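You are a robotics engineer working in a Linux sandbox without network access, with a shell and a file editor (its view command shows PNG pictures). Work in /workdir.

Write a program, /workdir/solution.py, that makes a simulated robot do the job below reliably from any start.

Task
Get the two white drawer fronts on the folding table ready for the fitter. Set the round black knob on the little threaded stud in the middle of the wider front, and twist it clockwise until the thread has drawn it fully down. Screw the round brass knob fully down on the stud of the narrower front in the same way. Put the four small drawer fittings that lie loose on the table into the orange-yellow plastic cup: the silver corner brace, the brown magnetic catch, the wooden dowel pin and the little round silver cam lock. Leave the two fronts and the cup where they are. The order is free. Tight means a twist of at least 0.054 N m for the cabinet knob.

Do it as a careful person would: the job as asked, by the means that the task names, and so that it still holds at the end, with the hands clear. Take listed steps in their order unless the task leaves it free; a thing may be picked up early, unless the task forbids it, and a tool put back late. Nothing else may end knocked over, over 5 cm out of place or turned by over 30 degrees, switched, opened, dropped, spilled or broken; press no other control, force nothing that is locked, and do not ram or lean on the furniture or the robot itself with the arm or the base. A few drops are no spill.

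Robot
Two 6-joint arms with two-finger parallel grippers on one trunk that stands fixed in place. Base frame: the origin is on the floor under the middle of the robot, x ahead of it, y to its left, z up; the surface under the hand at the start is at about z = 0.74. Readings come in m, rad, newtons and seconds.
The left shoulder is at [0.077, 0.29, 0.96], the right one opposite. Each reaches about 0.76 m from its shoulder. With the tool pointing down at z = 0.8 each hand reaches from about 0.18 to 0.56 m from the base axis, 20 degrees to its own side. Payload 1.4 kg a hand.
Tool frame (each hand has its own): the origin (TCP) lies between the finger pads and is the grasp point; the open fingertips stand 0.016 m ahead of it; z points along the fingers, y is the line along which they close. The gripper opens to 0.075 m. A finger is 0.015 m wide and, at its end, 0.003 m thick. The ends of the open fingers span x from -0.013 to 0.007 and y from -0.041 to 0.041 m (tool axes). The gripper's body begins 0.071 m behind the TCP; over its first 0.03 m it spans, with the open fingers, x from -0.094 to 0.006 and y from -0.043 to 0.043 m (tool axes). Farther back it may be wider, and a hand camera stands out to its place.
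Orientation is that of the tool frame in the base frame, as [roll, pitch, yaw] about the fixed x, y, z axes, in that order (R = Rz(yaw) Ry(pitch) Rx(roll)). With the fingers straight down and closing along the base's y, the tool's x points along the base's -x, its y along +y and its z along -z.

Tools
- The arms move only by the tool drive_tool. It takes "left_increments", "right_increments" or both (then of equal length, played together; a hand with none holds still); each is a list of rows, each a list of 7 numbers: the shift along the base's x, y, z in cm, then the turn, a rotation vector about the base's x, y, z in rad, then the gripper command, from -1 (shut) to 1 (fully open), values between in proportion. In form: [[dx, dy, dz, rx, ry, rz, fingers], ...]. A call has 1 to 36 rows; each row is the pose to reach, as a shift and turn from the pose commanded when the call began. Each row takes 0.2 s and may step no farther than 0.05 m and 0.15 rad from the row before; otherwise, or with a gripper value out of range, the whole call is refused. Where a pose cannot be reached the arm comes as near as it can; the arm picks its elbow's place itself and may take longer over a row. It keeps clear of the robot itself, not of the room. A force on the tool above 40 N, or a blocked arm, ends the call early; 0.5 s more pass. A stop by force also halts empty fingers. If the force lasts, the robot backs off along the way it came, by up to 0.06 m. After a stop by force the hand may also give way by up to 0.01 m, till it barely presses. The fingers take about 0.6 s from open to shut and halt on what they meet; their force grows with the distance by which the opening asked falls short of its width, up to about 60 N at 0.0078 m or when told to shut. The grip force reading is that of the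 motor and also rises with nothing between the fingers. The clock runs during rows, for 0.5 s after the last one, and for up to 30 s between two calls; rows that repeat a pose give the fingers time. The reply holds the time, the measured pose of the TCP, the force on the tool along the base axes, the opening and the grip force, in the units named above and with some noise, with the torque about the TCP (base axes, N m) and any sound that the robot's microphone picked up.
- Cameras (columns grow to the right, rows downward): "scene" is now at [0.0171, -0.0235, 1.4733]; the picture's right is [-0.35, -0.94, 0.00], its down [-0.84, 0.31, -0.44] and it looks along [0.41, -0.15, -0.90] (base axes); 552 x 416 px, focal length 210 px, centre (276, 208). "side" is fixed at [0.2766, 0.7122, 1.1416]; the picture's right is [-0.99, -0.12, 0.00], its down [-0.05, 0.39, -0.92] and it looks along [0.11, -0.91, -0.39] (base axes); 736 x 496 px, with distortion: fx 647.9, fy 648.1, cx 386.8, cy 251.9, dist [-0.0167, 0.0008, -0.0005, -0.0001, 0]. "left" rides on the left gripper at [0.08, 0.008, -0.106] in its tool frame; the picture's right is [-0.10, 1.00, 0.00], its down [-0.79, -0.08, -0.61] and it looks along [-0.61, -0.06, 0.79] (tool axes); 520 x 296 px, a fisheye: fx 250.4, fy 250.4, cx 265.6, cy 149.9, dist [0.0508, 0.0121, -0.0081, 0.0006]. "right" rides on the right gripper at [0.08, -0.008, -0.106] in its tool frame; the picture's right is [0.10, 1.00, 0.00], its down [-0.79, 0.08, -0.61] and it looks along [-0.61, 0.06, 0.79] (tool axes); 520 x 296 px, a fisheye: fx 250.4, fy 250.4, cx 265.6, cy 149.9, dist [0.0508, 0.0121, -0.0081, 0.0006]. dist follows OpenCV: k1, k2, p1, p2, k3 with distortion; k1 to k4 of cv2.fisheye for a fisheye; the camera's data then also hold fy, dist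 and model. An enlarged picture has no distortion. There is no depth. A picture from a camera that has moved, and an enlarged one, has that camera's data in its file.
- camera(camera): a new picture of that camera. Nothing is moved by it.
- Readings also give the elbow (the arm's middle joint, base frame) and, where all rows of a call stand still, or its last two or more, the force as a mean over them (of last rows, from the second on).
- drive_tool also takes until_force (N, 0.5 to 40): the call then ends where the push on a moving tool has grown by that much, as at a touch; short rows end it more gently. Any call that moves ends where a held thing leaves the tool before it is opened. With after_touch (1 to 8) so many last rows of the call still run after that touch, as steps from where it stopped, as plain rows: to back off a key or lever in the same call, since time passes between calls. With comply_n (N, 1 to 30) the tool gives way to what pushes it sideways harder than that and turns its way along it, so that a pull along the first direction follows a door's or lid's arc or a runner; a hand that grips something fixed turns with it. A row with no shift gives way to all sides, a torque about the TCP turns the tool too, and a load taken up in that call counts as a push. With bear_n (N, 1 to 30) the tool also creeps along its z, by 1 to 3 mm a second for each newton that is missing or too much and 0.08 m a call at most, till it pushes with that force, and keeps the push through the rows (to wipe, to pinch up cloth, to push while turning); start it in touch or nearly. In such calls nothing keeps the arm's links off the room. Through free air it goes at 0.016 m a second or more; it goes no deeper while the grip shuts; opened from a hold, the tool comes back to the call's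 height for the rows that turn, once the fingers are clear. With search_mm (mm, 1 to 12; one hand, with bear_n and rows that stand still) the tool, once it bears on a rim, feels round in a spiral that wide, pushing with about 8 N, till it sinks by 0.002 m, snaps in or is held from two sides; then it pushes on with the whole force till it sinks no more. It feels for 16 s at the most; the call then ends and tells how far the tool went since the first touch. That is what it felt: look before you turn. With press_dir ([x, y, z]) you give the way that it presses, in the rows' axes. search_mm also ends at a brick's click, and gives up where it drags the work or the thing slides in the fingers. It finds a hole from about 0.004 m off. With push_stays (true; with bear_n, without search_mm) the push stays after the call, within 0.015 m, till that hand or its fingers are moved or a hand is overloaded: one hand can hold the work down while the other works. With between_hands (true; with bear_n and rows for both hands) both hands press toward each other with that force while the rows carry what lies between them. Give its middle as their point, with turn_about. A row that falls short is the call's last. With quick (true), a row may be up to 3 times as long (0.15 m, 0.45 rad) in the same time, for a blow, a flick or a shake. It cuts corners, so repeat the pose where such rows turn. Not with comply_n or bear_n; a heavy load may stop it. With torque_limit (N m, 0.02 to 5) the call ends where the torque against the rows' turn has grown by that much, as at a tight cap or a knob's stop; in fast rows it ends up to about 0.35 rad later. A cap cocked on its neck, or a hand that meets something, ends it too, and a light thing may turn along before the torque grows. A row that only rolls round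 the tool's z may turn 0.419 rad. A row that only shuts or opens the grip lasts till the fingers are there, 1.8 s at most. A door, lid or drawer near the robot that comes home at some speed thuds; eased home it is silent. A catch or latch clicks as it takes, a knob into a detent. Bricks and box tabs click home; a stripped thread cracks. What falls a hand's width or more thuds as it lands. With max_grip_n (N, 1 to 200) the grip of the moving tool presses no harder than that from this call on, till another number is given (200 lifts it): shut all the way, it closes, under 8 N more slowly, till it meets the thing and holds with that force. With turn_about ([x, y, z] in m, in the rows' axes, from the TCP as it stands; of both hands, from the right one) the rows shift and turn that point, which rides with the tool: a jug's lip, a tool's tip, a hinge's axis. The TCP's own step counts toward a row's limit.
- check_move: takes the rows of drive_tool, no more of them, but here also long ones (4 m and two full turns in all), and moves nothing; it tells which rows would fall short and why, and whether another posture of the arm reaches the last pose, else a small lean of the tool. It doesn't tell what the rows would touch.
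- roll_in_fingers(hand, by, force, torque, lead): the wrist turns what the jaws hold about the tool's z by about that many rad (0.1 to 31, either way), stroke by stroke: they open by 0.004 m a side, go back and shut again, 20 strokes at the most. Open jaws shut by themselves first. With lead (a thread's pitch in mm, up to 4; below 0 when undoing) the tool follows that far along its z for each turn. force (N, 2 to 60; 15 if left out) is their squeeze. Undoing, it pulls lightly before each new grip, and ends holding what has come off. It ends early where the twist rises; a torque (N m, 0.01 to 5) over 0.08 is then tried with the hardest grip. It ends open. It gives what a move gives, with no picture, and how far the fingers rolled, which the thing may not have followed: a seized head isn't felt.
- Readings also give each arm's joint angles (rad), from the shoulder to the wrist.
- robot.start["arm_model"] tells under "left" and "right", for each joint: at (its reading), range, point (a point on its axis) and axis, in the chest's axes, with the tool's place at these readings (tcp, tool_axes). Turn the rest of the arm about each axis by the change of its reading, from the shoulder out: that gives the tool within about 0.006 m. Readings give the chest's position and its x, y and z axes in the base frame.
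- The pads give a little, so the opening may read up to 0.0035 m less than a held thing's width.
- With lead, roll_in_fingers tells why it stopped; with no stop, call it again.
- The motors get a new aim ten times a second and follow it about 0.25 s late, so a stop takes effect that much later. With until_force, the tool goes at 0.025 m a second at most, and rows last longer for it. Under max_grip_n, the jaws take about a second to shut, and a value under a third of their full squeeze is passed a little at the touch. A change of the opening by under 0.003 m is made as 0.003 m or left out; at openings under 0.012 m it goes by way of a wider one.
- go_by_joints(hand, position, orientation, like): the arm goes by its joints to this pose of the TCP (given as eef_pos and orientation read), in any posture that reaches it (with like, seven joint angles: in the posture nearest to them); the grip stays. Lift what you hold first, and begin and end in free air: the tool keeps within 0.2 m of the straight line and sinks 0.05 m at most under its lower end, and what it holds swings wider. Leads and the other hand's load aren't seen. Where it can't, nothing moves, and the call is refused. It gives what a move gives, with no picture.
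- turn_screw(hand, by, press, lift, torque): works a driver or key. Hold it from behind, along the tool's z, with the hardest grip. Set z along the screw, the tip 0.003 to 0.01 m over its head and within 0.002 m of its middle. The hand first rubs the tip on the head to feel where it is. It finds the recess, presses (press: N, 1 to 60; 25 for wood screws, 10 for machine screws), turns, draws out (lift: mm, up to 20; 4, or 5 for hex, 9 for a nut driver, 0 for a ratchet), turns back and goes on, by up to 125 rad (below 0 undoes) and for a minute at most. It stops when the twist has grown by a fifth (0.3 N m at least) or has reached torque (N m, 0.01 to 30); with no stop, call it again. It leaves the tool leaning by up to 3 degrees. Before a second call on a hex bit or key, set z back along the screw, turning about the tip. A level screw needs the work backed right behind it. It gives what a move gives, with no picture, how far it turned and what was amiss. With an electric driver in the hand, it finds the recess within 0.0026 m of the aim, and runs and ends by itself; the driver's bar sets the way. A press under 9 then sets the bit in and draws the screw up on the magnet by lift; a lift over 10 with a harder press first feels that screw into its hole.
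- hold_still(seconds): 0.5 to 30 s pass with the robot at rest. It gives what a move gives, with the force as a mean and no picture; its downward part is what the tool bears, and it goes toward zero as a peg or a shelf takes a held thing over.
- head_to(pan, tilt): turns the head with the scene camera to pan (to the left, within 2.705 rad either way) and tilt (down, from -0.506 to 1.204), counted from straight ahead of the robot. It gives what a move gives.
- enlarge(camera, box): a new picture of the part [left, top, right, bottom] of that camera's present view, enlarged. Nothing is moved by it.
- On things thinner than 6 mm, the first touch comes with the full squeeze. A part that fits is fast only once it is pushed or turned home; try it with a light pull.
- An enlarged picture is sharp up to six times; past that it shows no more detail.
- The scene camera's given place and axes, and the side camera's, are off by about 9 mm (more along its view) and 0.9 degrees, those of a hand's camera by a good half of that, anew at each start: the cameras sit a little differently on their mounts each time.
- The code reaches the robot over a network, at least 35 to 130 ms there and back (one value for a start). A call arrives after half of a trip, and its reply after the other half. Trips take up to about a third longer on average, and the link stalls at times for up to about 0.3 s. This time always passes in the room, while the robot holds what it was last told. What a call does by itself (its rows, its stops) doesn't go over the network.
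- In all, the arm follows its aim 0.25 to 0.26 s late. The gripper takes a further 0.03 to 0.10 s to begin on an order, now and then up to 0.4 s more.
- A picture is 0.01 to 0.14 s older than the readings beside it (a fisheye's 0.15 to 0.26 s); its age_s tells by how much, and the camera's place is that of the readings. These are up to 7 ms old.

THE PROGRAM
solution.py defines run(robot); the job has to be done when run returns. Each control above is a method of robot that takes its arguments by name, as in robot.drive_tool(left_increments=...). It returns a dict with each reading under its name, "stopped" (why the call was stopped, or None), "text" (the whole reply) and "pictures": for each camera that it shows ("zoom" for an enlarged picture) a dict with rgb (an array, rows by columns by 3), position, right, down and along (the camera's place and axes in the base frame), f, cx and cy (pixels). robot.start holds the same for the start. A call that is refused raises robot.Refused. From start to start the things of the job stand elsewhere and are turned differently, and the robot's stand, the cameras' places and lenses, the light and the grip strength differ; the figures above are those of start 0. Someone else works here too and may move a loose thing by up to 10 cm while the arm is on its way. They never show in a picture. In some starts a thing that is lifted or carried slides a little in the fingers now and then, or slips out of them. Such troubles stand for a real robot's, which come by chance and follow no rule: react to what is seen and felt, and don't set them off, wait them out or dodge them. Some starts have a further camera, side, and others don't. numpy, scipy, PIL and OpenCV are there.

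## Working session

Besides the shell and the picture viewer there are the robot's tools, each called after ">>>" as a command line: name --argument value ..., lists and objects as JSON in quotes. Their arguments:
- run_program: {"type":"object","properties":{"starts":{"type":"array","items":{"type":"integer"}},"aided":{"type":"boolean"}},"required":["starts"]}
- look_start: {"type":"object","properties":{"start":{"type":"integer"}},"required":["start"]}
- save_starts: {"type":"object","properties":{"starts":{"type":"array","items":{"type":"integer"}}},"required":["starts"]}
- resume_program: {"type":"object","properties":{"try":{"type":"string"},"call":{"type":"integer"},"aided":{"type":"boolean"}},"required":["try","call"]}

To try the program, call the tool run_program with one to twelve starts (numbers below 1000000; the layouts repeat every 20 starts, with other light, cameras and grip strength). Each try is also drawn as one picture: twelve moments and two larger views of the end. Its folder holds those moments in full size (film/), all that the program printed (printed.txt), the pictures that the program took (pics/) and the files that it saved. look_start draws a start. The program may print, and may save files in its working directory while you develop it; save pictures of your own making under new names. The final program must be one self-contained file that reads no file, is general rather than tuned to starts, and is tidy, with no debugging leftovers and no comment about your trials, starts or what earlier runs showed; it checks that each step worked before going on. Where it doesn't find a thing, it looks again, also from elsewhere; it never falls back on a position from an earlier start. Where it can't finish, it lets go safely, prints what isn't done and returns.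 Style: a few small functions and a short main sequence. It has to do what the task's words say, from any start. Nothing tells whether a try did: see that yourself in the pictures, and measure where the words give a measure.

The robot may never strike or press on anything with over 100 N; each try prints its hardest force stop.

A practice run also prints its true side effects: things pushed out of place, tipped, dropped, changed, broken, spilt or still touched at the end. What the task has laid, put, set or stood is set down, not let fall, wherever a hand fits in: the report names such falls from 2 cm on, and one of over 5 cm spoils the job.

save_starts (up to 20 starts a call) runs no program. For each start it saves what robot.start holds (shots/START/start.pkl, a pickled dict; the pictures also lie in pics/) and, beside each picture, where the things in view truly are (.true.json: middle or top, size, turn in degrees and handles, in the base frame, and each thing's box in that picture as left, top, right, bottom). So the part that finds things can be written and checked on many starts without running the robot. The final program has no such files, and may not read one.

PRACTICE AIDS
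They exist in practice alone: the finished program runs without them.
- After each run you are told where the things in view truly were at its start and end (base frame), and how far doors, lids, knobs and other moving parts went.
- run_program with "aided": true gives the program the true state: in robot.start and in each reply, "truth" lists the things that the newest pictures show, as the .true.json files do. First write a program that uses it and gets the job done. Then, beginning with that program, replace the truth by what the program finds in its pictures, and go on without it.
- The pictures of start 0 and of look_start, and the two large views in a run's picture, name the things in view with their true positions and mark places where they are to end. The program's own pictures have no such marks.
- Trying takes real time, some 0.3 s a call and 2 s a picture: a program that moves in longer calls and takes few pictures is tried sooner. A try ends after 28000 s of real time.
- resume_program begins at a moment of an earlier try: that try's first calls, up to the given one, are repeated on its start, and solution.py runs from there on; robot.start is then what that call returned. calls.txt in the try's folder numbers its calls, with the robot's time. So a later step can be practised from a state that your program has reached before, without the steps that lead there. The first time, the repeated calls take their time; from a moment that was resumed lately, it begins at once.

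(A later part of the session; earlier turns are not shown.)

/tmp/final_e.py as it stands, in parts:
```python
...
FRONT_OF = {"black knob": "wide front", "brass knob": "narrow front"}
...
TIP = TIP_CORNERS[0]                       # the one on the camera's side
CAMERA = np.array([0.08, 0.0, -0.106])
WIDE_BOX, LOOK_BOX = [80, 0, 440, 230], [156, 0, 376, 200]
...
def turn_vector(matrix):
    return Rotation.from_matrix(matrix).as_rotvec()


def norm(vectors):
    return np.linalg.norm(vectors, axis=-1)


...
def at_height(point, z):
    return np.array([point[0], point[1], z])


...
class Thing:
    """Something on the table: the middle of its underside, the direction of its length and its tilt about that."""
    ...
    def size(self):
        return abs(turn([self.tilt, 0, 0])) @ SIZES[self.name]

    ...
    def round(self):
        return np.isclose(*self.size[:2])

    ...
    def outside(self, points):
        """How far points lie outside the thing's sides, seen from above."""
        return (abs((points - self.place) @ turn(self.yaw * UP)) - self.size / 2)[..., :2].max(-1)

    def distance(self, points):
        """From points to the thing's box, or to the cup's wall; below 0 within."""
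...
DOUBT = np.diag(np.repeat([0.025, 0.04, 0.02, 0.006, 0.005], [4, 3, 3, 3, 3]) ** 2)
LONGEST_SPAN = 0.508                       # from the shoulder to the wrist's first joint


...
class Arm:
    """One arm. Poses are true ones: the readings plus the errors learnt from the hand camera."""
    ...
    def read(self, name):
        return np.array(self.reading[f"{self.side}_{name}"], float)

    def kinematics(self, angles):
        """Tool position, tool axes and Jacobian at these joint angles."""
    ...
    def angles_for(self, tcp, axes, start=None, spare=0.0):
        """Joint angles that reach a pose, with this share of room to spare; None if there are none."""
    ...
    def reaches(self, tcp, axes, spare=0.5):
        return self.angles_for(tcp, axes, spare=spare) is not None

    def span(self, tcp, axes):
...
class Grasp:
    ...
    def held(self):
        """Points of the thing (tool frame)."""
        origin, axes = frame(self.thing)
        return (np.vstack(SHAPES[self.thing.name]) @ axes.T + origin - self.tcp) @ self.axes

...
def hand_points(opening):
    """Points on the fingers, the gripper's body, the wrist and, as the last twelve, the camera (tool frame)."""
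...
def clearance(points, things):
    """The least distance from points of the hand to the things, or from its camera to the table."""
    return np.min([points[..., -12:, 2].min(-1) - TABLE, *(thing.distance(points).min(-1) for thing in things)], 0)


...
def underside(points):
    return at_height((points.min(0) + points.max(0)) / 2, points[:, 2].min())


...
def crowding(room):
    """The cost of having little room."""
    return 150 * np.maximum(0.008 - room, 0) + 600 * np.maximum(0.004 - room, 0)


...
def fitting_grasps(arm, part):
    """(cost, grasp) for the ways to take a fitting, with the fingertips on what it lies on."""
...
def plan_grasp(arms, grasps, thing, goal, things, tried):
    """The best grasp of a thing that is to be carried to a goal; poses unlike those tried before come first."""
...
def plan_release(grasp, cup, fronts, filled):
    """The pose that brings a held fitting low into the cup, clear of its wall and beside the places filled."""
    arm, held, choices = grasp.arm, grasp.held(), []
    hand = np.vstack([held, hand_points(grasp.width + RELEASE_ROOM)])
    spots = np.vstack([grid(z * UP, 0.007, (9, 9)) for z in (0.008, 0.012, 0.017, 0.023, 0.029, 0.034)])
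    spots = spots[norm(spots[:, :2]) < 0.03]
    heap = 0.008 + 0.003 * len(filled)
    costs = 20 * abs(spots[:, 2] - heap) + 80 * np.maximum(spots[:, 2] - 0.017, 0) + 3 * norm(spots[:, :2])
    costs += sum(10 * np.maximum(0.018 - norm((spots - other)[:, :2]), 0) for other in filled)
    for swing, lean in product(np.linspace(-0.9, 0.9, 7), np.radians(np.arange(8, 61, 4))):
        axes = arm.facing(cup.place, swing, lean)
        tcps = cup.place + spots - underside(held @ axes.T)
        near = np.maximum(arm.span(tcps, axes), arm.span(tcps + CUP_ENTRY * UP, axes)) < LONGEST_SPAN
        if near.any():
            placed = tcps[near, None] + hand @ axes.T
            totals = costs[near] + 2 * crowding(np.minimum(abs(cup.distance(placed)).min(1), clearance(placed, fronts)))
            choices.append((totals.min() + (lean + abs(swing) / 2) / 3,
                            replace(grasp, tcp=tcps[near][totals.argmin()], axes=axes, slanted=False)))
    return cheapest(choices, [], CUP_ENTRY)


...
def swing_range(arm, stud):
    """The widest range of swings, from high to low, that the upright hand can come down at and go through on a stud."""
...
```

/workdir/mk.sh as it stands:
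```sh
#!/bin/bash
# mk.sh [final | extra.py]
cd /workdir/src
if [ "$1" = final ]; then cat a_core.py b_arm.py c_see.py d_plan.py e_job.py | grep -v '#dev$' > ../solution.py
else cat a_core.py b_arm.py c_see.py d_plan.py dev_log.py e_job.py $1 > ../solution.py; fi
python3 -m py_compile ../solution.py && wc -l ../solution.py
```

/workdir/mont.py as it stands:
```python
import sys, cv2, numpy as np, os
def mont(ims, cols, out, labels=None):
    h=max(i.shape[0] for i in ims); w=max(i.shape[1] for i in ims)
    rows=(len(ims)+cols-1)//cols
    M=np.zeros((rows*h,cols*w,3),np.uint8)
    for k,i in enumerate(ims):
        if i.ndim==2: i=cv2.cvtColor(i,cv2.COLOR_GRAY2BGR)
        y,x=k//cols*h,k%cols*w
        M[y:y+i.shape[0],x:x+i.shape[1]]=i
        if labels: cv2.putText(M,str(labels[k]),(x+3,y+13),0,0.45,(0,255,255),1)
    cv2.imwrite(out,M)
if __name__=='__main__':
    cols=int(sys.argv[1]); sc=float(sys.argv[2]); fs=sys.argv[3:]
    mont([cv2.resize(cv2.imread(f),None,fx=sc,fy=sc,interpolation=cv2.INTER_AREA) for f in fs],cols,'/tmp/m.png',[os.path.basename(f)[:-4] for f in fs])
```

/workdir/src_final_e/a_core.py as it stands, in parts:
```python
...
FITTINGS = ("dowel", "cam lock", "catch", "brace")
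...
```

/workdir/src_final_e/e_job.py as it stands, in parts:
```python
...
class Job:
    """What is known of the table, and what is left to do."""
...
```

>>> resume_program --try "055_start608" --call 98

```text
start 608: the program ran to its end; ended at 215 s after 3 calls; force stops 0; side effects: screw cup was pushed out of place; screw cup is still touched; dowel is still touched; picture: runs/058_start608/film.png
truly, at the start (base frame, m): deep drawer front middle [0.41, -0.16, 0.749], turned 90.0 degrees; small drawer front middle [0.4, 0.14, 0.749], turned 90.0 degrees; corner brace middle [0.54, -0.2, 0.746], turned 0.0 degrees; parts cup middle [0.56, -0.01, 0.77], turned 0.0 degrees; magnetic catch middle [0.54, -0.13, 0.746], turned 0.0 degrees; dowel pin middle [0.53, 0.11, 0.745], turned 0.0 degrees; cam lock middle [0.53, 0.18, 0.746], turned 0.0 degrees; cabinet knob middle [0.27, 0.08, 0.754], turned 0.0 degrees; cabinet knob middle [0.27, -0.1, 0.754], turned 0.0 degrees
truly, at the end (base frame, m): deep drawer front middle [0.41, -0.16, 0.749], turned 90.0 degrees; small drawer front middle [0.4, 0.14, 0.749], turned 90.0 degrees; corner brace middle [0.54, -0.2, 0.746], turned 0.0 degrees; parts cup middle [0.574, -0.023, 0.784], turned -2.0 degrees; magnetic catch middle [0.54, -0.13, 0.746], turned 0.0 degrees; dowel pin middle [0.542, -0.046, 0.798], turned 45.0 degrees; cam lock middle [0.53, 0.18, 0.746], turned 0.0 degrees; marker middle [0.741, 0.111, 0.746], turned -35.0 degrees; cabinet knob middle [0.27, -0.1, 0.754], turned 0.0 degrees; cabinet knob middle [0.27, 0.08, 0.754], turned 0.0 degrees; open stain tin middle [0.88, -0.03, 0.777], turned -70.0 degrees; claw hammer middle [0.62, -0.416, 0.754], turned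 12.0 degrees; heat pump remote power button middle [0.884, -0.258, 0.765], slid to -0.0 (shut 0.0, open 0.003); sash brush middle [0.491, -0.7, 0.748], turned 0.0 degrees; heat pump remote middle [0.89, -0.29, 0.749], turned 100.0 degrees; heat pump remote warmer button middle [0.891, -0.295, 0.765], slid to -0.0 (shut 0.0, open 0.003)
truly, parts that move: left nail slides from 0 (shut) to 26 (open) mm: 0 at the start, 0 to 0 on the way, 0 at the end; heat pump remote power button slides from 0 (shut) to 3 (open) mm: -0 at the start, -0 to -0 on the way, -0 at the end; heat pump remote warmer button slides from 0 (shut) to 3 (open) mm: -0 at the start, -0 to -0 on the way, -0 at the end
214.8 [0.5423, -0.0423, 0.8092] [2.959, 0.501, 2.234] [0.649, 1.122, 0.0, 0.834, 0.656, 1.627, -0.227] [0.5, 0.1, 1.2] 0.039
```

>>> resume_program --try "055_start608" --call 108

```text
start 608: the program ran to its end; ended at 228 s after 3 calls; force stops 0; side effects: screw cup tipped; screw cup was pushed out of place; screw cup is still touched; picture: runs/059_start608/film.png
truly, at the start (base frame, m): deep drawer front middle [0.41, -0.16, 0.749], turned 90.0 degrees; small drawer front middle [0.4, 0.14, 0.749], turned 90.0 degrees; corner brace middle [0.54, -0.2, 0.746], turned 0.0 degrees; parts cup middle [0.56, -0.01, 0.77], turned 0.0 degrees; magnetic catch middle [0.54, -0.13, 0.746], turned 0.0 degrees; dowel pin middle [0.53, 0.11, 0.745], turned 0.0 degrees; cam lock middle [0.53, 0.18, 0.746], turned 0.0 degrees; cabinet knob middle [0.27, 0.08, 0.754], turned 0.0 degrees; cabinet knob middle [0.27, -0.1, 0.754], turned 0.0 degrees
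truly, at the end (base frame, m): deep drawer front middle [0.41, -0.16, 0.749], turned 90.0 degrees; small drawer front middle [0.4, 0.14, 0.749], turned 90.0 degrees; corner brace middle [0.54, -0.2, 0.746], turned 0.0 degrees; parts cup middle [0.571, -0.034, 0.79], turned -25.0 degrees; magnetic catch middle [0.54, -0.13, 0.746], turned 0.0 degrees; dowel pin middle [0.552, -0.037, 0.758], turned 13.0 degrees; cam lock middle [0.53, 0.18, 0.746], turned 0.0 degrees; marker middle [0.741, 0.111, 0.746], turned -35.0 degrees; cabinet knob middle [0.27, -0.1, 0.754], turned 0.0 degrees; cabinet knob middle [0.27, 0.08, 0.754], turned 0.0 degrees; open stain tin middle [0.88, -0.03, 0.777], turned -70.0 degrees; claw hammer middle [0.62, -0.416, 0.754], turned 12.0 degrees; heat pump remote power button middle [0.884, -0.258, 0.765], slid to -0.0 (shut 0.0, open 0.003); sash brush middle [0.491, -0.7, 0.748], turned 0.0 degrees; heat pump remote middle [0.89, -0.29, 0.749], turned 100.0 degrees; heat pump remote warmer button middle [0.891, -0.295, 0.765], slid to -0.0 (shut 0.0, open 0.003)
truly, parts that move: heat pump remote power button slides from 0 (shut) to 3 (open) mm: -0 at the start, -0 to -0 on the way, -0 at the end; heat pump remote warmer button slides from 0 (shut) to 3 (open) mm: -0 at the start, -0 to -0 on the way, -0 at the end
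227.4 [0.55, -0.046, 0.7879] [2.938, 0.533, 2.224] [0.649, 1.155, 0.0, 0.871, 0.553, 1.634, -0.23] [-4.7, 4.1, 3.8] 0.0489
```

>>> resume_program --try "055_start608" --call 111

```text
start 608: the program ran to its end; ended at 232 s after 3 calls; force stops 0; side effects: none; picture: runs/060_start608/film.png
truly, at the start (base frame, m): deep drawer front middle [0.41, -0.16, 0.749], turned 90.0 degrees; small drawer front middle [0.4, 0.14, 0.749], turned 90.0 degrees; corner brace middle [0.54, -0.2, 0.746], turned 0.0 degrees; parts cup middle [0.56, -0.01, 0.77], turned 0.0 degrees; magnetic catch middle [0.54, -0.13, 0.746], turned 0.0 degrees; dowel pin middle [0.53, 0.11, 0.745], turned 0.0 degrees; cam lock middle [0.53, 0.18, 0.746], turned 0.0 degrees; cabinet knob middle [0.27, 0.08, 0.754], turned 0.0 degrees; cabinet knob middle [0.27, -0.1, 0.754], turned 0.0 degrees
truly, at the end (base frame, m): deep drawer front middle [0.41, -0.16, 0.749], turned 90.0 degrees; small drawer front middle [0.4, 0.14, 0.749], turned 90.0 degrees; corner brace middle [0.54, -0.2, 0.746], turned 0.0 degrees; parts cup middle [0.595, -0.014, 0.77], turned -4.0 degrees; magnetic catch middle [0.54, -0.13, 0.746], turned 0.0 degrees; dowel pin middle [0.582, -0.026, 0.749], turned -165.0 degrees; cam lock middle [0.53, 0.18, 0.746], turned 0.0 degrees; marker middle [0.741, 0.111, 0.746], turned -35.0 degrees; cabinet knob middle [0.27, -0.1, 0.754], turned 0.0 degrees; cabinet knob middle [0.27, 0.08, 0.754], turned 0.0 degrees; open stain tin middle [0.88, -0.03, 0.777], turned -70.0 degrees; claw hammer middle [0.62, -0.416, 0.754], turned 12.0 degrees; sash brush middle [0.491, -0.7, 0.748], turned 0.0 degrees; heat pump remote power button middle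 [0.884, -0.258, 0.765], slid to -0.0 (shut 0.0, open 0.003); heat pump remote warmer button middle [0.891, -0.295, 0.765], slid to -0.0 (shut 0.0, open 0.003); heat pump remote middle [0.89, -0.29, 0.749], turned 100.0 degrees
truly, parts that move: heat pump remote power button slides from 0 (shut) to 3 (open) mm: -0 at the start, -0 to -0 on the way, -0 at the end; heat pump remote warmer button slides from 0 (shut) to 3 (open) mm: -0 at the start, -0 to -0 on the way, -0 at the end
231.9 [0.5348, -0.0391, 0.8581] [2.978, 0.461, 2.236] [0.651, 1.121, 0.0, 0.632, 0.906, 1.618, -0.229] [-4.7, 4.6, -2.0] 0.0491
```

```bash
cd /workdir && cp /tmp/final_e.py solution.py && cat > t_straddle.py <<'EOF'
import sys, pickle, glob, importlib.util, numpy as np
from itertools import product
def load(p):
    sp=importlib.util.spec_from_file_location('m'+str(abs(hash(p))),p); m=importlib.util.module_from_spec(sp); sys.modules[sp.name]=m; sp.loader.exec_module(m); return m
class R: start=pickle.load(open(sorted(glob.glob('/workdir/shots/*/start.pkl'))[0],'rb'))
def cases(S):
    for (cx,cy),side,name,ends in product([(0.51,-0.11),(0.566,-0.025),(0.61,-0.06),(0.66,0.04)],('left','right'),S.FITTINGS,(0,1)):
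        arm=S.Arm(R,side); cup=S.Thing('cup',np.array([cx,cy,S.TABLE]))
        if S.norm((cup.place-arm.foot)[:2])>0.7 or ends and name=='cam lock': continue
        part=S.Thing(name,np.array([cx-0.03,0.15 if side=='left' else -0.2,S.TABLE]),np.pi/2*ends)
        for lean in (0.3,0.85) if ends else (0.45,):
            gs=[(c+9*abs(np.arccos(-g.axes[2,2])-lean),g) for c,g in S.fitting_grasps(arm,part) if (g.width>0.03)==bool(ends) and g.axes[0,2]>0]
            g=min(gs,key=lambda p:p[0])[1]
            fronts=[S.Thing('wide front',np.array([cx-0.15,cy-0.15,S.TABLE]),np.pi/2),S.Thing('narrow front',np.array([cx-0.16,cy+0.15,S.TABLE]),np.pi/2)]
            try: r=S.plan_release(g,cup,fronts,[])
            except S.Trouble: yield (cx,side,name,ends,lean),None; continue
            hand=np.vstack([g.held(),S.hand_points(g.width+S.RELEASE_ROOM)]); P=r.tcp+hand@r.axes.T; d=cup.distance(P)
            ins=(hand[:,2]>-0.072)&(P[:,2]<S.TABLE+0.061)
            low=r.tcp+S.underside(g.held()@r.axes.T)-cup.place
            yield (cx,side,name,ends,lean),(round(1000*np.where(ins,-d,abs(d)).min()),round(1000*S.norm(low[:2])),round(1000*low[2]),round(np.degrees(np.arccos(-r.axes[2,2]))))
res=[list(cases(load(p))) for p in sys.argv[1:]]
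print('case -> signed room, off centre, height, lean')
for row in zip(*res):
    vals=[v for _,v in row]
    if len(set(vals))>1 or vals[0] is None or vals[0][0]<3: print(row[0][0],*vals)
print(len(res[0]),'cases')
EOF
python3 - <<'EOF'
p='/workdir/src/d_plan.py'; s=open(p).read()
a='''            totals = costs[near] + 2 * crowding(np.minimum(abs(cup.distance(placed)).min(1), clearance(placed, fronts)))
'''
b='''            inside = (hand[:, 2] > FINGER_ROOT) & (placed[..., 2] < cup.place[2] + cup.size[2])
            room = (np.where(inside, -1, 1) * cup.distance(placed)).min(1)
            totals = costs[near] + 2 * crowding(np.minimum(room, clearance(placed, fronts)))
'''
assert s.count(a)==1; s=s.replace(a,b)
a='''    """The pose that brings a held fitting low into the cup, clear of its wall and beside the places filled."""
'''
b='''    """The pose that brings a held fitting low into the cup, clear of its wall and beside the places filled.

    Below the rim, the fitting and the fingers belong inside the wall and the rest of the hand outside."""
'''
assert s.count(a)==1; s=s.replace(a,b); open(p,'w').write(s)
p='/workdir/src/a_core.py'; s=open(p).read()
a='''CAMERA = np.array('''
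assert s.count(a)==1; s=s.replace(a,'''FINGER_ROOT = -0.072                       # along z, where the gripper's body begins
'''+a); open(p,'w').write(s)
EOF
cd src && cat a_core.py b_arm.py c_see.py d_plan.py e_job.py | grep -v '#dev$' > /tmp/cand.py && cd .. && time python3 t_straddle.py /tmp/final_e.py /tmp/cand.py
```

```text
case -> signed room, off centre, height, lean
(0.51, 'left', 'dowel', 1, 0.3) (-37, 30, 8, 32) (8, 10, 29, 36)
(0.51, 'left', 'dowel', 1, 0.85) (-40, 30, 8, 36) (6, 10, 23, 36)
(0.51, 'left', 'catch', 1, 0.3) (-38, 30, 8, 32) (9, 10, 29, 36)
(0.51, 'left', 'catch', 1, 0.85) (-38, 30, 8, 32) (9, 10, 29, 36)
(0.51, 'left', 'brace', 0, 0.45) (-11, 30, 8, 36) (7, 10, 17, 32)
(0.51, 'left', 'brace', 1, 0.3) (-38, 30, 8, 36) (10, 10, 29, 36)
(0.51, 'left', 'brace', 1, 0.85) (-46, 30, 8, 44) (7, 10, 23, 36)
(0.51, 'right', 'catch', 1, 0.3) (-34, 30, 8, 24) (8, 0, 17, 12)
(0.566, 'left', 'dowel', 1, 0.3) (-39, 30, 8, 32) (6, 16, 23, 36)
(0.566, 'left', 'dowel', 1, 0.85) (-38, 30, 8, 32) (8, 0, 29, 32)
(0.566, 'left', 'catch', 1, 0.3) (-34, 30, 8, 28) (8, 7, 29, 32)
(0.566, 'left', 'catch', 1, 0.85) (-41, 29, 8, 32) (8, 0, 29, 32)
(0.566, 'left', 'brace', 0, 0.45) (-10, 30, 12, 36) (7, 14, 17, 32)
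(0.566, 'left', 'brace', 1, 0.3) (-40, 29, 8, 32) (6, 10, 17, 32)
(0.566, 'left', 'brace', 1, 0.85) (-41, 29, 8, 36) (7, 7, 23, 32)
(0.566, 'right', 'dowel', 1, 0.3) (-40, 30, 8, 32) (6, 16, 17, 28)
(0.566, 'right', 'dowel', 1, 0.85) (-39, 30, 8, 32) (8, 10, 23, 28)
(0.566, 'right', 'catch', 1, 0.3) (-33, 30, 8, 24) (7, 10, 23, 28)
(0.566, 'right', 'catch', 1, 0.85) (-33, 30, 8, 24) (8, 10, 23, 28)
(0.566, 'right', 'brace', 1, 0.3) (-34, 30, 8, 28) (7, 16, 17, 32)
(0.566, 'right', 'brace', 1, 0.85) (-29, 30, 8, 24) (7, 10, 17, 28)
(0.61, 'left', 'dowel', 1, 0.3) (-50, 30, 12, 44) (6, 22, 34, 48)
(0.61, 'left', 'dowel', 1, 0.85) (-50, 30, 8, 44) (7, 16, 34, 48)
(0.61, 'left', 'catch', 1, 0.3) (-47, 29, 8, 40) (7, 16, 34, 48)
(0.61, 'left', 'catch', 1, 0.85) (-48, 30, 12, 44) (7, 16, 34, 48)
(0.61, 'left', 'brace', 1, 0.3) (-43, 30, 8, 44) (7, 20, 29, 48)
(0.61, 'left', 'brace', 1, 0.85) (-52, 29, 8, 40) (8, 16, 34, 48)
(0.61, 'right', 'dowel', 1, 0.3) (-41, 30, 8, 32) (7, 16, 23, 36)
(0.61, 'right', 'dowel', 1, 0.85) (-40, 30, 8, 32) (7, 10, 23, 32)
(0.61, 'right', 'catch', 1, 0.3) (-33, 29, 8, 28) (6, 16, 23, 36)
(0.61, 'right', 'catch', 1, 0.85) (-35, 30, 8, 28) (8, 0, 29, 32)
(0.61, 'right', 'brace', 1, 0.3) (-42, 30, 8, 32) (8, 10, 23, 32)
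(0.61, 'right', 'brace', 1, 0.85) (-35, 30, 8, 28) (8, 7, 23, 32)
(0.66, 'left', 'dowel', 1, 0.3) (-44, 29, 8, 40) (6, 22, 34, 48)
(0.66, 'left', 'dowel', 1, 0.85) (-48, 29, 8, 44) (8, 16, 34, 48)
(0.66, 'left', 'catch', 1, 0.3) (-50, 29, 8, 44) (7, 16, 34, 48)
(0.66, 'left', 'catch', 1, 0.85) (-48, 30, 8, 40) (7, 16, 34, 48)
(0.66, 'left', 'brace', 1, 0.3) (-49, 29, 8, 44) (9, 16, 34, 48)
(0.66, 'left', 'brace', 1, 0.85) (-49, 29, 8, 44) (8, 16, 34, 48)
(0.66, 'right', 'dowel', 1, 0.3) (-59, 30, 8, 48) (2, 16, 34, 56)
(0.66, 'right', 'dowel', 1, 0.85) (-59, 30, 8, 48) (3, 16, 34, 56)
(0.66, 'right', 'catch', 1, 0.3) (-60, 30, 8, 48) (3, 21, 34, 56)
(0.66, 'right', 'catch', 1, 0.85) (-60, 30, 8, 48) (2, 16, 34, 56)
(0.66, 'right', 'brace', 1, 0.3) (-61, 30, 8, 48) (4, 20, 34, 56)
(0.66, 'right', 'brace', 1, 0.85) (-60, 30, 8, 48) (4, 16, 34, 56)
80 cases
real	8m0.496s
user	6m35.748s
sys	1m23.529s
```

View /workdir/runs/055_start610/film.png

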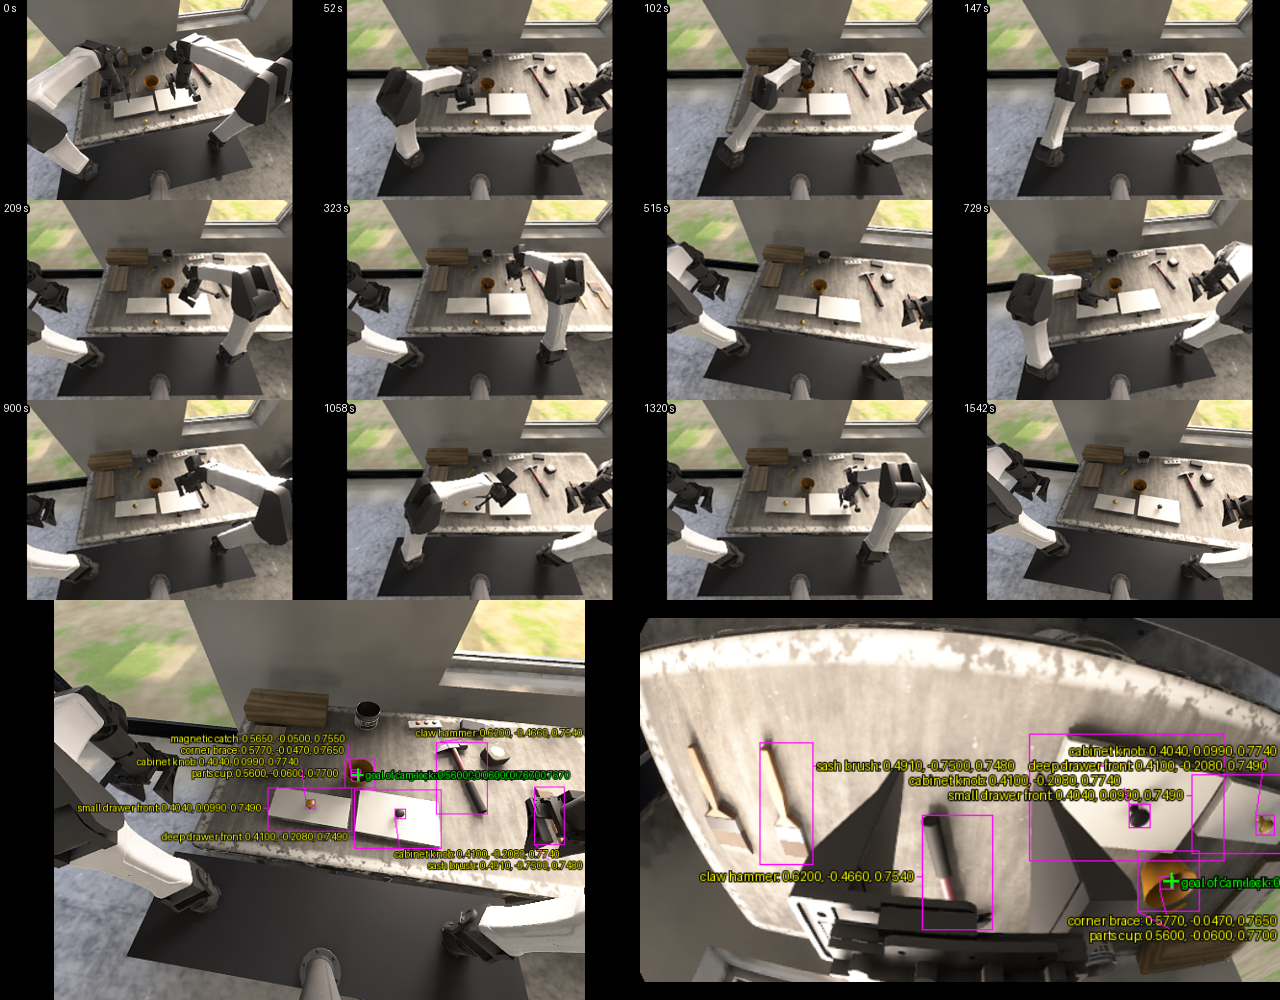

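```bash
cd /workdir && awk '$1>=255 && $1<=720 {printf "%s:%s:%s ", $1,$2,substr($4,1,2)}' runs/055_start610/calls.txt | tr ' ' '\n' | grep -n ":he" ; python3 - <<'EOF'
import glob,os
calls=[l.split() for l in open('/workdir/runs/055_start610/calls.txt')]
en=[c for c in calls if c[3]=='enlarge']; pics=sorted(glob.glob('/workdir/runs/055_start610/pics/*_zoom.png'))
print(len(en),len(pics))
heads=[int(c[0]) for c in calls if c[3]=='head_to']
for h in heads[1:]:
    print('survey',h,[(c[0],c[1],c[3][:2]) for c in calls[h-16:h-1]])
    print('   pics',[(c[0],os.path.basename(p)[:3]) for c,p in zip(en,pics) if h-25<int(c[0])<h])
EOF
```

```text
5:259:476.9:he
76:330:617.6:he
248:502:953.1:he
319:573:1091.4:he
176 176
survey 139 [('124', '223.8', 'en'), ('125', '227.2', 'dr'), ('126', '228.3', 'ho'), ('127', '228.4', 'en'), ('128', '230.2', 'dr'), ('129', '234.1', 'dr'), ('130', '235.1', 'ho'), ('131', '235.2', 'en'), ('132', '237.1', 'dr'), ('133', '238.2', 'ho'), ('134', '238.2', 'en'), ('135', '240.1', 'dr'), ('136', '241.5', 'dr'), ('137', '243.6', 'dr'), ('138', '248.8', 'dr')]
   pics [('115', '141'), ('118', '144'), ('121', '147'), ('124', '151'), ('127', '154'), ('131', '159'), ('134', '162')]
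survey 259 [('244', '455.6', 'dr'), ('245', '456.7', 'ho'), ('246', '456.8', 'en'), ('247', '458.6', 'dr'), ('248', '459.7', 'ho'), ('249', '459.8', 'en'), ('250', '461.3', 'dr'), ('251', '463.5', 'dr'), ('252', '464.6', 'ho'), ('253', '464.7', 'en'), ('254', '467.4', 'dr'), ('255', '469.1', 'dr'), ('256', '470.5', 'dr'), ('257', '471.9', 'dr'), ('258', '475.7', 'dr')]
   pics [('246', '284'), ('249', '287'), ('253', '291')]
survey 330 [('315', '595.8', 'dr'), ('316', '596.6', 'dr'), ('317', '597.4', 'dr'), ('318', '598.2', 'dr'), ('319', '599.0', 'dr'), ('320', '599.8', 'dr'), ('321', '600.6', 'dr'), ('322', '601.4', 'dr'), ('323', '602.2', 'dr'), ('324', '603.2', 'dr'), ('325', '604.6', 'dr'), ('326', '606.6', 'dr'), ('327', '611.0', 'dr'), ('328', '615.1', 'dr'), ('329', '616.3', 'dr')]
   pics [('306', '348'), ('310', '352'), ('313', '355')]
survey 502 [('487', '931.1', 'dr'), ('488', '931.9', 'dr'), ('489', '932.7', 'dr'), ('490', '933.5', 'dr'), ('491', '934.2', 'dr'), ('492', '935.0', 'dr'), ('493', '935.8', 'dr'), ('494', '936.6', 'dr'), ('495', '937.4', 'dr'), ('496', '938.4', 'dr'), ('497', '939.8', 'dr'), ('498', '941.9', 'dr'), ('499', '946.5', 'dr'), ('500', '950.8', 'dr'), ('501', '951.9', 'dr')]
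   pics [('483', '533'), ('486', '536')]
survey 573 [('558', '1069.8', 'dr'), ('559', '1070.6', 'dr'), ('560', '1071.4', 'dr'), ('561', '1072.2', 'dr'), ('562', '1073.0', 'dr'), ('563', '1073.8', 'dr'), ('564', '1074.6', 'dr'), ('565', '1075.4', 'dr'), ('566', '1076.1', 'dr'), ('567', '1077.2', 'dr'), ('568', '1078.5', 'dr'), ('569', '1080.5', 'dr'), ('570', '1084.9', 'dr'), ('571', '1089.1', 'dr'), ('572', '1090.3', 'dr')]
   pics [('549', '601'), ('553', '606'), ('556', '609')]
survey 794 [('779', '1501.0', 'en'), ('780', '1502.2', 'dr'), ('781', '1503.2', 'ho'), ('782', '1503.3', 'en'), ('783', '1504.5', 'dr'), ('784', '1505.5', 'ho'), ('785', '1505.6', 'en'), ('786', '1507.1', 'dr'), ('787', '1508.5', 'dr'), ('788', '1509.6', 'ho'), ('789', '1509.6', 'en'), ('790', '1510.8', 'ho'), ('791', '1510.9', 'en'), ('792', '1512.8', 'dr'), ('793', '1517.0', 'dr')]
   pics [('770', '829'), ('773', '832'), ('776', '835'), ('779', '838'), ('782', '841'), ('785', '844'), ('789', '848'), ('791', '850')]
```

```bash
cd /workdir && sed -n 304,316p runs/055_start610/calls.txt | tr '\n' ';'; P=runs/055_start610/pics; python3 mont.py 4 0.6 $P/348_zoom.png $P/352_zoom.png $P/355_zoom.png $P/533_zoom.png $P/536_zoom.png $P/601_zoom.png $P/606_zoom.png $P/609_zoom.png; cat > solution.py <<'EOF'
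def run(robot):
    s = robot.start
    print(s["time"], s["stopped"], *[s["right_" + k] for k in ("eef_pos", "orientation", "joint angles", "force", "width")])
    print(s["text"][:600])
    robot.enlarge(camera="scene", box=[216, 120, 456, 300])
    robot.camera(camera="right")
EOF
```

```text
304 579.9 s drive_tool;305 581.0 s hold_still;306 581.1 s enlarge;307 584.2 s drive_tool;308 590.0 s drive_tool;309 591.1 s hold_still;310 591.1 s enlarge;311 593.0 s drive_tool;312 594.1 s hold_still;313 594.1 s enlarge;314 595.0 s drive_tool;315 595.8 s drive_tool;316 596.6 s drive_tool;
```

View /tmp/m.png

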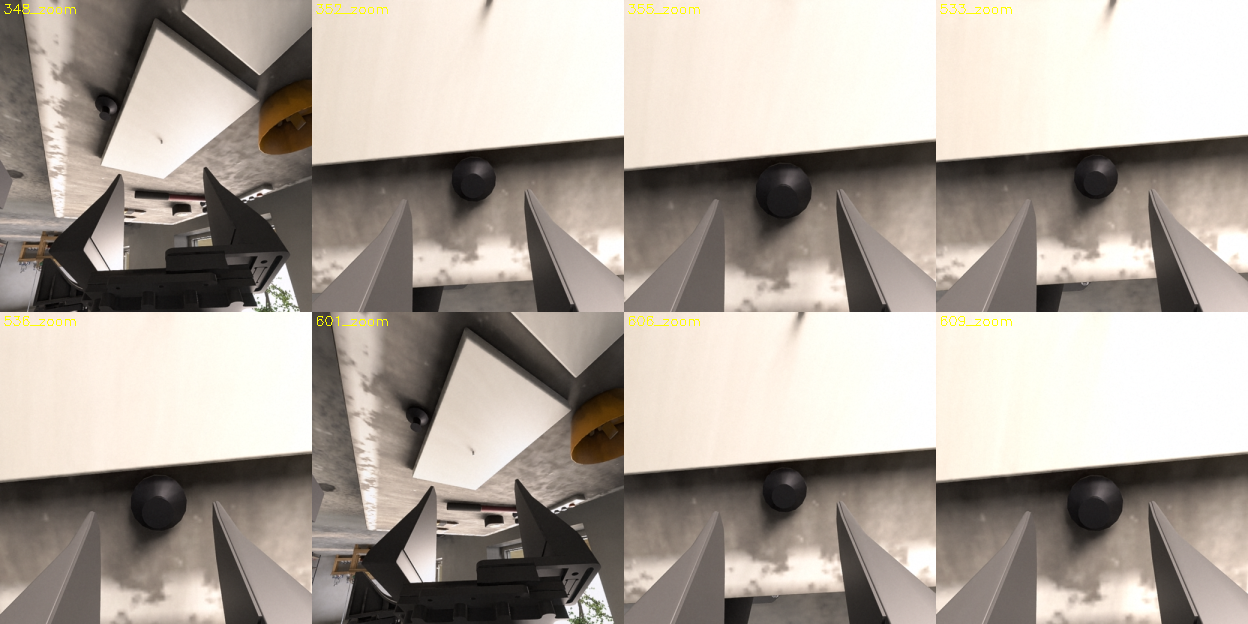

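>>> resume_program --try "055_start610" --call 316

```text
start 610: the program ran to its end; ended at 597 s after 2 calls; force stops 0; side effects: front knob1 tipped; picture: runs/061_start610/film.png
truly, at the start (base frame, m): deep drawer front middle [0.41, -0.21, 0.749], turned 90.0 degrees; small drawer front middle [0.4, 0.09, 0.749], turned 90.0 degrees; corner brace middle [0.54, -0.25, 0.746], turned 0.0 degrees; parts cup middle [0.56, -0.06, 0.77], turned 0.0 degrees; magnetic catch middle [0.54, -0.18, 0.746], turned 0.0 degrees; dowel pin middle [0.53, 0.06, 0.745], turned 0.0 degrees; cam lock middle [0.53, 0.13, 0.746], turned 0.0 degrees; cabinet knob middle [0.27, -0.15, 0.754], turned 0.0 degrees; cabinet knob middle [0.27, 0.03, 0.754], turned 0.0 degrees
truly, at the end (base frame, m): 
truly, parts that move: heat pump remote warmer button slides from 0 (shut) to 3 (open) mm: -0 at the start, -0 to -0 on the way, -0 at the end; heat pump remote cooler button slides from 0 (shut) to 3 (open) mm: -0 at the start, -0 to -0 on the way, -0 at the end
596.6 None [0.2542, -0.477, 0.9705] [-3.114, 0.014, -3.141] [-0.632, 0.068, 0.0, 1.791, 1.255, 1.585, -0.632] [0.4, -0.2, -0.6] 0.075
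time: 596.6
left_eef_pos: [0.2864, -0.2063, 0.794]
left_orientation: [3.088, -0.309, -0.016]
left_force: [-0.5, 0.9, 2.0]
left_wrist_torque: [-0.01, 0.04, -0.03]
left_width: 0.058
left_gripper_force: 0.1
left_joint angles: [1.307, 1.127, 0.0, 0.93, 0.942, 1.852, -1.88]
left_elbow: [0.1269, 0.0501, 1.073]
left hand out of reach, approached as far as the arm can: row 1 (row 1: the arm would meet the robot's body; short by 0.003 m and 0.017 rad)
right_eef_pos: [0.2542, -0.477, 0.9705]
right_orientation: [-3.114, 0.014, -3.141]
right_force: [0.4, -0.2, -0.6]
right_wrist_torque: [-0.02, -0.01, -0.0
```

```bash
cd /workdir && cat > src/dev_trunk.py <<'EOF'


def run(robot):
    for side in ("left", "right"):
        arm = Arm(robot, side)
        q0 = arm.read("joint angles"); tcp, axes, _ = arm.kinematics(q0)
        for rest in ([1.127, 0, 0.93, 0.942, 1.852, -1.88], [0.7, 0, 1.5, 0.8, 1.57, 0], [0.86, 0, 1.121, 0.634, 1.628, -0.2], [0.3, 0, 2.0, 0.7, 1.57, 0]):
            q1 = np.array([0.9, *rest]); firsts = np.arange(1.0, 1.49, 0.02)
            path = [q0 + s * (q1 - q0) for s in np.linspace(0.1, 1, 10)] + [np.array([a, *rest]) for a in firsts]
            rows = []
            for q in path:
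                at, now, _ = arm.kinematics(q)
                rows.append([*map(float, 100 * (at - tcp)), *map(float, turn_vector(now @ axes.T)), 1.0])
            try: text = robot.check_move(**{side + "_increments": rows})["text"]
            except robot.Refused as e: text = str(e)
            print(side, rest, 'tcp at 1.2', arm.kinematics(np.array([1.2, *rest]))[0].round(2), '(row 11 = 1.0, +0.02 each)', text[:230].replace("\n", " "))
EOF
./mk.sh dev_trunk.py
```

```text
1569 ../solution.py
```

>>> resume_program --try "055_start610" --call 2

```text
start 610: the program ran to its end; ended at 8 s after 8 calls; force stops 0; side effects: none; picture: runs/062_start610/film.png
truly, at the start (base frame, m): deep drawer front middle [0.41, -0.21, 0.749], turned 90.0 degrees; small drawer front middle [0.4, 0.09, 0.749], turned 90.0 degrees; corner brace middle [0.54, -0.25, 0.746], turned 0.0 degrees; parts cup middle [0.56, -0.06, 0.77], turned 0.0 degrees; magnetic catch middle [0.54, -0.18, 0.746], turned 0.0 degrees; dowel pin middle [0.53, 0.06, 0.745], turned 0.0 degrees; cam lock middle [0.53, 0.13, 0.746], turned 0.0 degrees; cabinet knob middle [0.27, -0.15, 0.754], turned 0.0 degrees; cabinet knob middle [0.27, 0.03, 0.754], turned 0.0 degrees
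truly, at the end (base frame, m): deep drawer front middle [0.41, -0.21, 0.749], turned 90.0 degrees; small drawer front middle [0.4, 0.09, 0.749], turned 90.0 degrees; corner brace middle [0.54, -0.25, 0.746], turned 0.0 degrees; parts cup middle [0.56, -0.06, 0.77], turned 0.0 degrees; magnetic catch middle [0.54, -0.18, 0.746], turned 0.0 degrees; dowel pin middle [0.53, 0.06, 0.745], turned 0.0 degrees; cam lock middle [0.53, 0.13, 0.746], turned 0.0 degrees; cabinet knob middle [0.27, -0.15, 0.754], turned 0.0 degrees; claw hammer middle [0.62, -0.466, 0.754], turned 12.0 degrees; sash brush middle [0.491, -0.75, 0.748], turned 0.0 degrees
left [1.127, 0, 0.93, 0.942, 1.852, -1.88] tcp at 1.2 [ 0.34 -0.18  0.79] (row 11 = 1.0, +0.02 each) left hand would fall short: row 26, 27, 28, 29, 30, 31, 32, 33, 34, 35 (row 26: the arm can't take that pose from this posture; short by 0.011 m and 5.847 rad; no clear posture reaches the last pose from here)
left [0.7, 0, 1.5, 0.8, 1.57, 0] tcp at 1.2 [ 0.21 -0.09  0.82] (row 11 = 1.0, +0.02 each) left hand would fall short: row 20, 21, 22, 23, 24, 25, 26, 27, 28, 29, 30, 31, 32, 33, 34, 35 (row 20: the arm would meet the robot's body; short by 0.003 m and 0.0 rad; no clear posture reaches the last pose from here)
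left [0.86, 0, 1.121, 0.634, 1.628, -0.2] tcp at 1.2 [ 0.28 -0.21  0.86] (row 11 = 1.0, +0.02 each) left hand would fall short: row 28, 29, 30, 31, 32, 33, 34, 35 (row 28: the arm would meet the robot's body; short by 0.005 m and 0.017 rad; no clear posture reaches the last pose from here)
left [0.3, 0, 2.0, 0.7, 1.57, 0] tcp at 1.2 [0.17 0.01 0.85] (row 11 = 1.0, +0.02 each) left hand would fall short: row 16, 17, 18, 19, 20, 21, 22, 23, 24, 25, 26, 27, 28, 29, 30, 31, 32, 33, 34, 35 (row 16: the arm would meet the robot's body; short by 0.007 m and 0.017 rad; no clear posture reaches the last pose fr
right [1.127, 0, 0.93, 0.942, 1.852, -1.88] tcp at 1.2 [0.34 0.18 0.79] (row 11 = 1.0, +0.02 each) right hand would fall short: row 26, 27, 28, 29, 30, 31, 32, 33, 34, 35 (row 26: the arm can't take that pose from this posture; short by 0.011 m and 5.847 rad; no clear posture reaches the last pose from here)
right [0.7, 0, 1.5, 0.8, 1.57, 0] tcp at 1.2 [0.21 0.09 0.82] (row 11 = 1.0, +0.02 each) right hand would fall short: row 20, 21, 22, 23, 24, 25, 26, 27, 28, 29, 30, 31, 32, 33, 34, 35 (row 20: the arm would meet the robot's body; short by 0.003 m and 0.0 rad; no clear posture reaches the last pose from here)
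right [0.86, 0, 1.121, 0.634, 1.628, -0.2] tcp at 1.2 [0.28 0.21 0.86] (row 11 = 1.0, +0.02 each) right hand would fall short: row 28, 29, 30, 31, 32, 33, 34, 35 (row 28: the arm would meet the robot's body; short by 0.005 m and 0.017 rad; no clear posture reaches the last pose from here)
right [0.3, 0, 2.0, 0.7, 1.57, 0] tcp at 1.2 [ 0.17 -0.01  0.85] (row 11 = 1.0, +0.02 each) right hand would fall short: row 16, 17, 18, 19, 20, 21, 22, 23, 24, 25, 26, 27, 28, 29, 30, 31, 32, 33, 34, 35 (row 16: the arm would meet the robot's body; short by 0.006 m and 0.017 rad; no clear posture reaches the last pose f
```

```bash
cd /workdir && cp /tmp/final_e.py solution.py && cat $(ls -d runs/*_start610 | tail -1)/printed.txt
```

```text
left [1.127, 0, 0.93, 0.942, 1.852, -1.88] tcp at 1.2 [ 0.34 -0.18  0.79] (row 11 = 1.0, +0.02 each) left hand would fall short: row 26, 27, 28, 29, 30, 31, 32, 33, 34, 35 (row 26: the arm can't take that pose from this posture; short by 0.011 m and 5.847 rad; no clear posture reaches the last pose from here)
left [0.7, 0, 1.5, 0.8, 1.57, 0] tcp at 1.2 [ 0.21 -0.09  0.82] (row 11 = 1.0, +0.02 each) left hand would fall short: row 20, 21, 22, 23, 24, 25, 26, 27, 28, 29, 30, 31, 32, 33, 34, 35 (row 20: the arm would meet the robot's body; short by 0.003 m and 0.0 rad; no clear posture reaches the last pose from here)
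left [0.86, 0, 1.121, 0.634, 1.628, -0.2] tcp at 1.2 [ 0.28 -0.21  0.86] (row 11 = 1.0, +0.02 each) left hand would fall short: row 28, 29, 30, 31, 32, 33, 34, 35 (row 28: the arm would meet the robot's body; short by 0.005 m and 0.017 rad; no clear posture reaches the last pose from here)
left [0.3, 0, 2.0, 0.7, 1.57, 0] tcp at 1.2 [0.17 0.01 0.85] (row 11 = 1.0, +0.02 each) left hand would fall short: row 16, 17, 18, 19, 20, 21, 22, 23, 24, 25, 26, 27, 28, 29, 30, 31, 32, 33, 34, 35 (row 16: the arm would meet the robot's body; short by 0.007 m and 0.017 rad; no clear posture reaches the last pose fr
right [1.127, 0, 0.93, 0.942, 1.852, -1.88] tcp at 1.2 [0.34 0.18 0.79] (row 11 = 1.0, +0.02 each) right hand would fall short: row 26, 27, 28, 29, 30, 31, 32, 33, 34, 35 (row 26: the arm can't take that pose from this posture; short by 0.011 m and 5.847 rad; no clear posture reaches the last pose from here)
right [0.7, 0, 1.5, 0.8, 1.57, 0] tcp at 1.2 [0.21 0.09 0.82] (row 11 = 1.0, +0.02 each) right hand would fall short: row 20, 21, 22, 23, 24, 25, 26, 27, 28, 29, 30, 31, 32, 33, 34, 35 (row 20: the arm would meet the robot's body; short by 0.003 m and 0.0 rad; no clear posture reaches the last pose from here)
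right [0.86, 0, 1.121, 0.634, 1.628, -0.2] tcp at 1.2 [0.28 0.21 0.86] (row 11 = 1.0, +0.02 each) right hand would fall short: row 28, 29, 30, 31, 32, 33, 34, 35 (row 28: the arm would meet the robot's body; short by 0.005 m and 0.017 rad; no clear posture reaches the last pose from here)
right [0.3, 0, 2.0, 0.7, 1.57, 0] tcp at 1.2 [ 0.17 -0.01  0.85] (row 11 = 1.0, +0.02 each) right hand would fall short: row 16, 17, 18, 19, 20, 21, 22, 23, 24, 25, 26, 27, 28, 29, 30, 31, 32, 33, 34, 35 (row 16: the arm would meet the robot's body; short by 0.006 m and 0.017 rad; no clear posture reaches the last pose f
```

```bash
cd /workdir && python3 - <<'EOF'
p='/workdir/src/b_arm.py'; s=open(p).read()
a='''        return self.angles_for(tcp, axes, spare=spare) is not None
'''
b='''        angles = self.angles_for(tcp, axes, spare=spare)
        return angles is not None and angles[0] < MOST_INWARD
'''
assert s.count(a)==1; s=s.replace(a,b)
a='''LONGEST_SPAN = 0.508                       # from the shoulder to the wrist's first joint
'''
assert s.count(a)==1; s=s.replace(a,a+'''MOST_INWARD = 1.25                         # swung farther than this, the upper arm meets the trunk
''')
open(p,'w').write(s)
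EOF
cd src && cat a_core.py b_arm.py c_see.py d_plan.py e_job.py | grep -v '#dev$' > /tmp/cand.py && cd .. && cat > t_inward.py <<'EOF'
import os; os.environ['OMP_NUM_THREADS']=os.environ['OPENBLAS_NUM_THREADS']='1'
import sys, pickle, glob, importlib.util, numpy as np
def load(p):
    sp=importlib.util.spec_from_file_location('m'+str(abs(hash(p))),p); m=importlib.util.module_from_spec(sp); sys.modules[sp.name]=m; sp.loader.exec_module(m); return m
class R: start=pickle.load(open(sorted(glob.glob('/workdir/shots/*/start.pkl'))[0],'rb'))
def table(S,x,y):
    T=lambda n,dx,dy,yaw=0:(n,S.Thing(n,np.array([x+dx,y+dy,S.TABLE]),yaw))
    return dict([T('wide front',0,0,np.pi/2),T('narrow front',-0.01,0.3,np.pi/2),T('cup',0.15,0.15),T('black knob',-0.14,0.06),T('brass knob',-0.14,0.24)])
for p in sys.argv[1:]:
    S=load(p); print(p); arms=[S.Arm(R,'left'),S.Arm(R,'right')]
    for x,y in ((0.36,-0.26),(0.36,-0.11),(0.41,-0.26),(0.41,-0.16),(0.51,-0.11)):
        th=table(S,x,y); out=[]
        for n,f in S.FRONT_OF.items():
            stud=S.at_height(th[f].place,S.FACE); arm=min(arms,key=lambda a:S.norm(stud-a.foot))
            g=S.plan_grasp([arm],S.screwing_grasps,th[n],th[f].place,th,[])
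            out.append((arm.side,round(float(arm.angles_for(g.tcp,g.axes)[0]),2),S.swing_range(arm,stud).round(1).tolist()))
        print(' ',x,y,out)
    th=table(S,0.41,-0.21); th['black knob']=S.Thing('black knob',np.array([0.306,-0.21,S.TABLE]),0,np.pi)
    g=S.plan_grasp(arms,S.fetching_grasps,th['black knob'],th['wide front'].place,th,[])
    print('  upside-down knob:',g.arm.side,g.arm.angles_for(g.tcp,g.axes).round(2),g.axes[:,2].round(2))
EOF
time python3 t_inward.py /tmp/final_e.py /tmp/cand.py
```

```text
/tmp/final_e.py
  0.36 -0.26 [('right', 0.56, [1.8, -1.8]), ('left', 1.07, [1.8, -1.8])]
  0.36 -0.11 [('right', 0.96, [1.8, -1.8]), ('left', 0.82, [1.8, -1.8])]
  0.41 -0.26 [('right', 0.44, [1.8, -1.8]), ('left', 0.99, [1.8, -1.8])]
  0.41 -0.16 [('right', 0.76, [1.8, -1.8]), ('left', 0.81, [1.8, -1.8])]
  0.51 -0.11 [('right', 0.68, [1.8, 0.8]), ('left', 0.5, [1.8, -1.8])]
  upside-down knob: right [0.34 0.35 0.   2.42 0.18 1.64 0.33] [ 0.2   0.   -0.98]
/tmp/cand.py
  0.36 -0.26 [('right', 0.56, [1.8, -1.8]), ('left', 1.07, [1.8, -1.8])]
  0.36 -0.11 [('right', 0.96, [1.8, -1.8]), ('left', 0.82, [1.8, -1.8])]
  0.41 -0.26 [('right', 0.44, [1.8, -1.8]), ('left', 0.99, [1.8, -1.8])]
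  0.41 -0.16 [('right', 0.76, [1.8, -1.8]), ('left', 0.81, [1.8, -1.8])]
  0.51 -0.11 [('right', 0.68, [1.8, 0.8]), ('left', 0.5, [1.8, -1.8])]
  upside-down knob: right [0.34 0.35 0.   2.42 0.18 1.64 0.33] [ 0.2   0.   -0.98]
real	0m4.195s
user	0m4.123s
sys	0m0.048s
```

```bash
cd /workdir && cat src/dev_ends.py; cat > src/dev_ends2.py <<'EOF'


_pinches, _init, _at = pinches, Job.__init__, Job.at_hand
def pinches(arm, part):
    return [(c + 30 * (w < 0.03 and not part.round), y, w, t) for c, y, w, t in _pinches(arm, part)]
def _new(s, r):
    _init(s, r); s.to_do = list(FITTINGS)
Job.__init__ = _new
EOF
./mk.sh dev_ends2.py
```

```text
_fg=fitting_grasps; _want={}
def fitting_grasps(arm,part):
    rng=np.random.default_rng(int(abs(arm.robot.start['left_eef_pos'][0])*1e5)+len(part.name)*7+ord(part.name[0]))
    lean=rng.choice([-30,-20,-10,15,30]); st=rng.choice([-.014,.014]); roll=rng.choice([0,.2,-.2]); sk=rng.choice([0,.25,-.25])
    for c,g in _fg(arm,part):
        tip=(g.tcp+g.axes@[0,0,.016]-part.place)@turn(part.yaw*UP)
        l=np.degrees(np.arcsin(g.axes[2,0]))*-1
        yield 0.1*c+abs(l-lean)/20+(60*abs(tip[0]-st) if part.name in('dowel','catch') else 0)+3*abs(g.axes[2,1]-roll)+(0 if part.round else 3*abs(abs(g.axes[:,1]@turn(part.yaw*UP)[:,0])-abs(sk))),g
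def screw_on(job,name): pass
1563 ../solution.py
```

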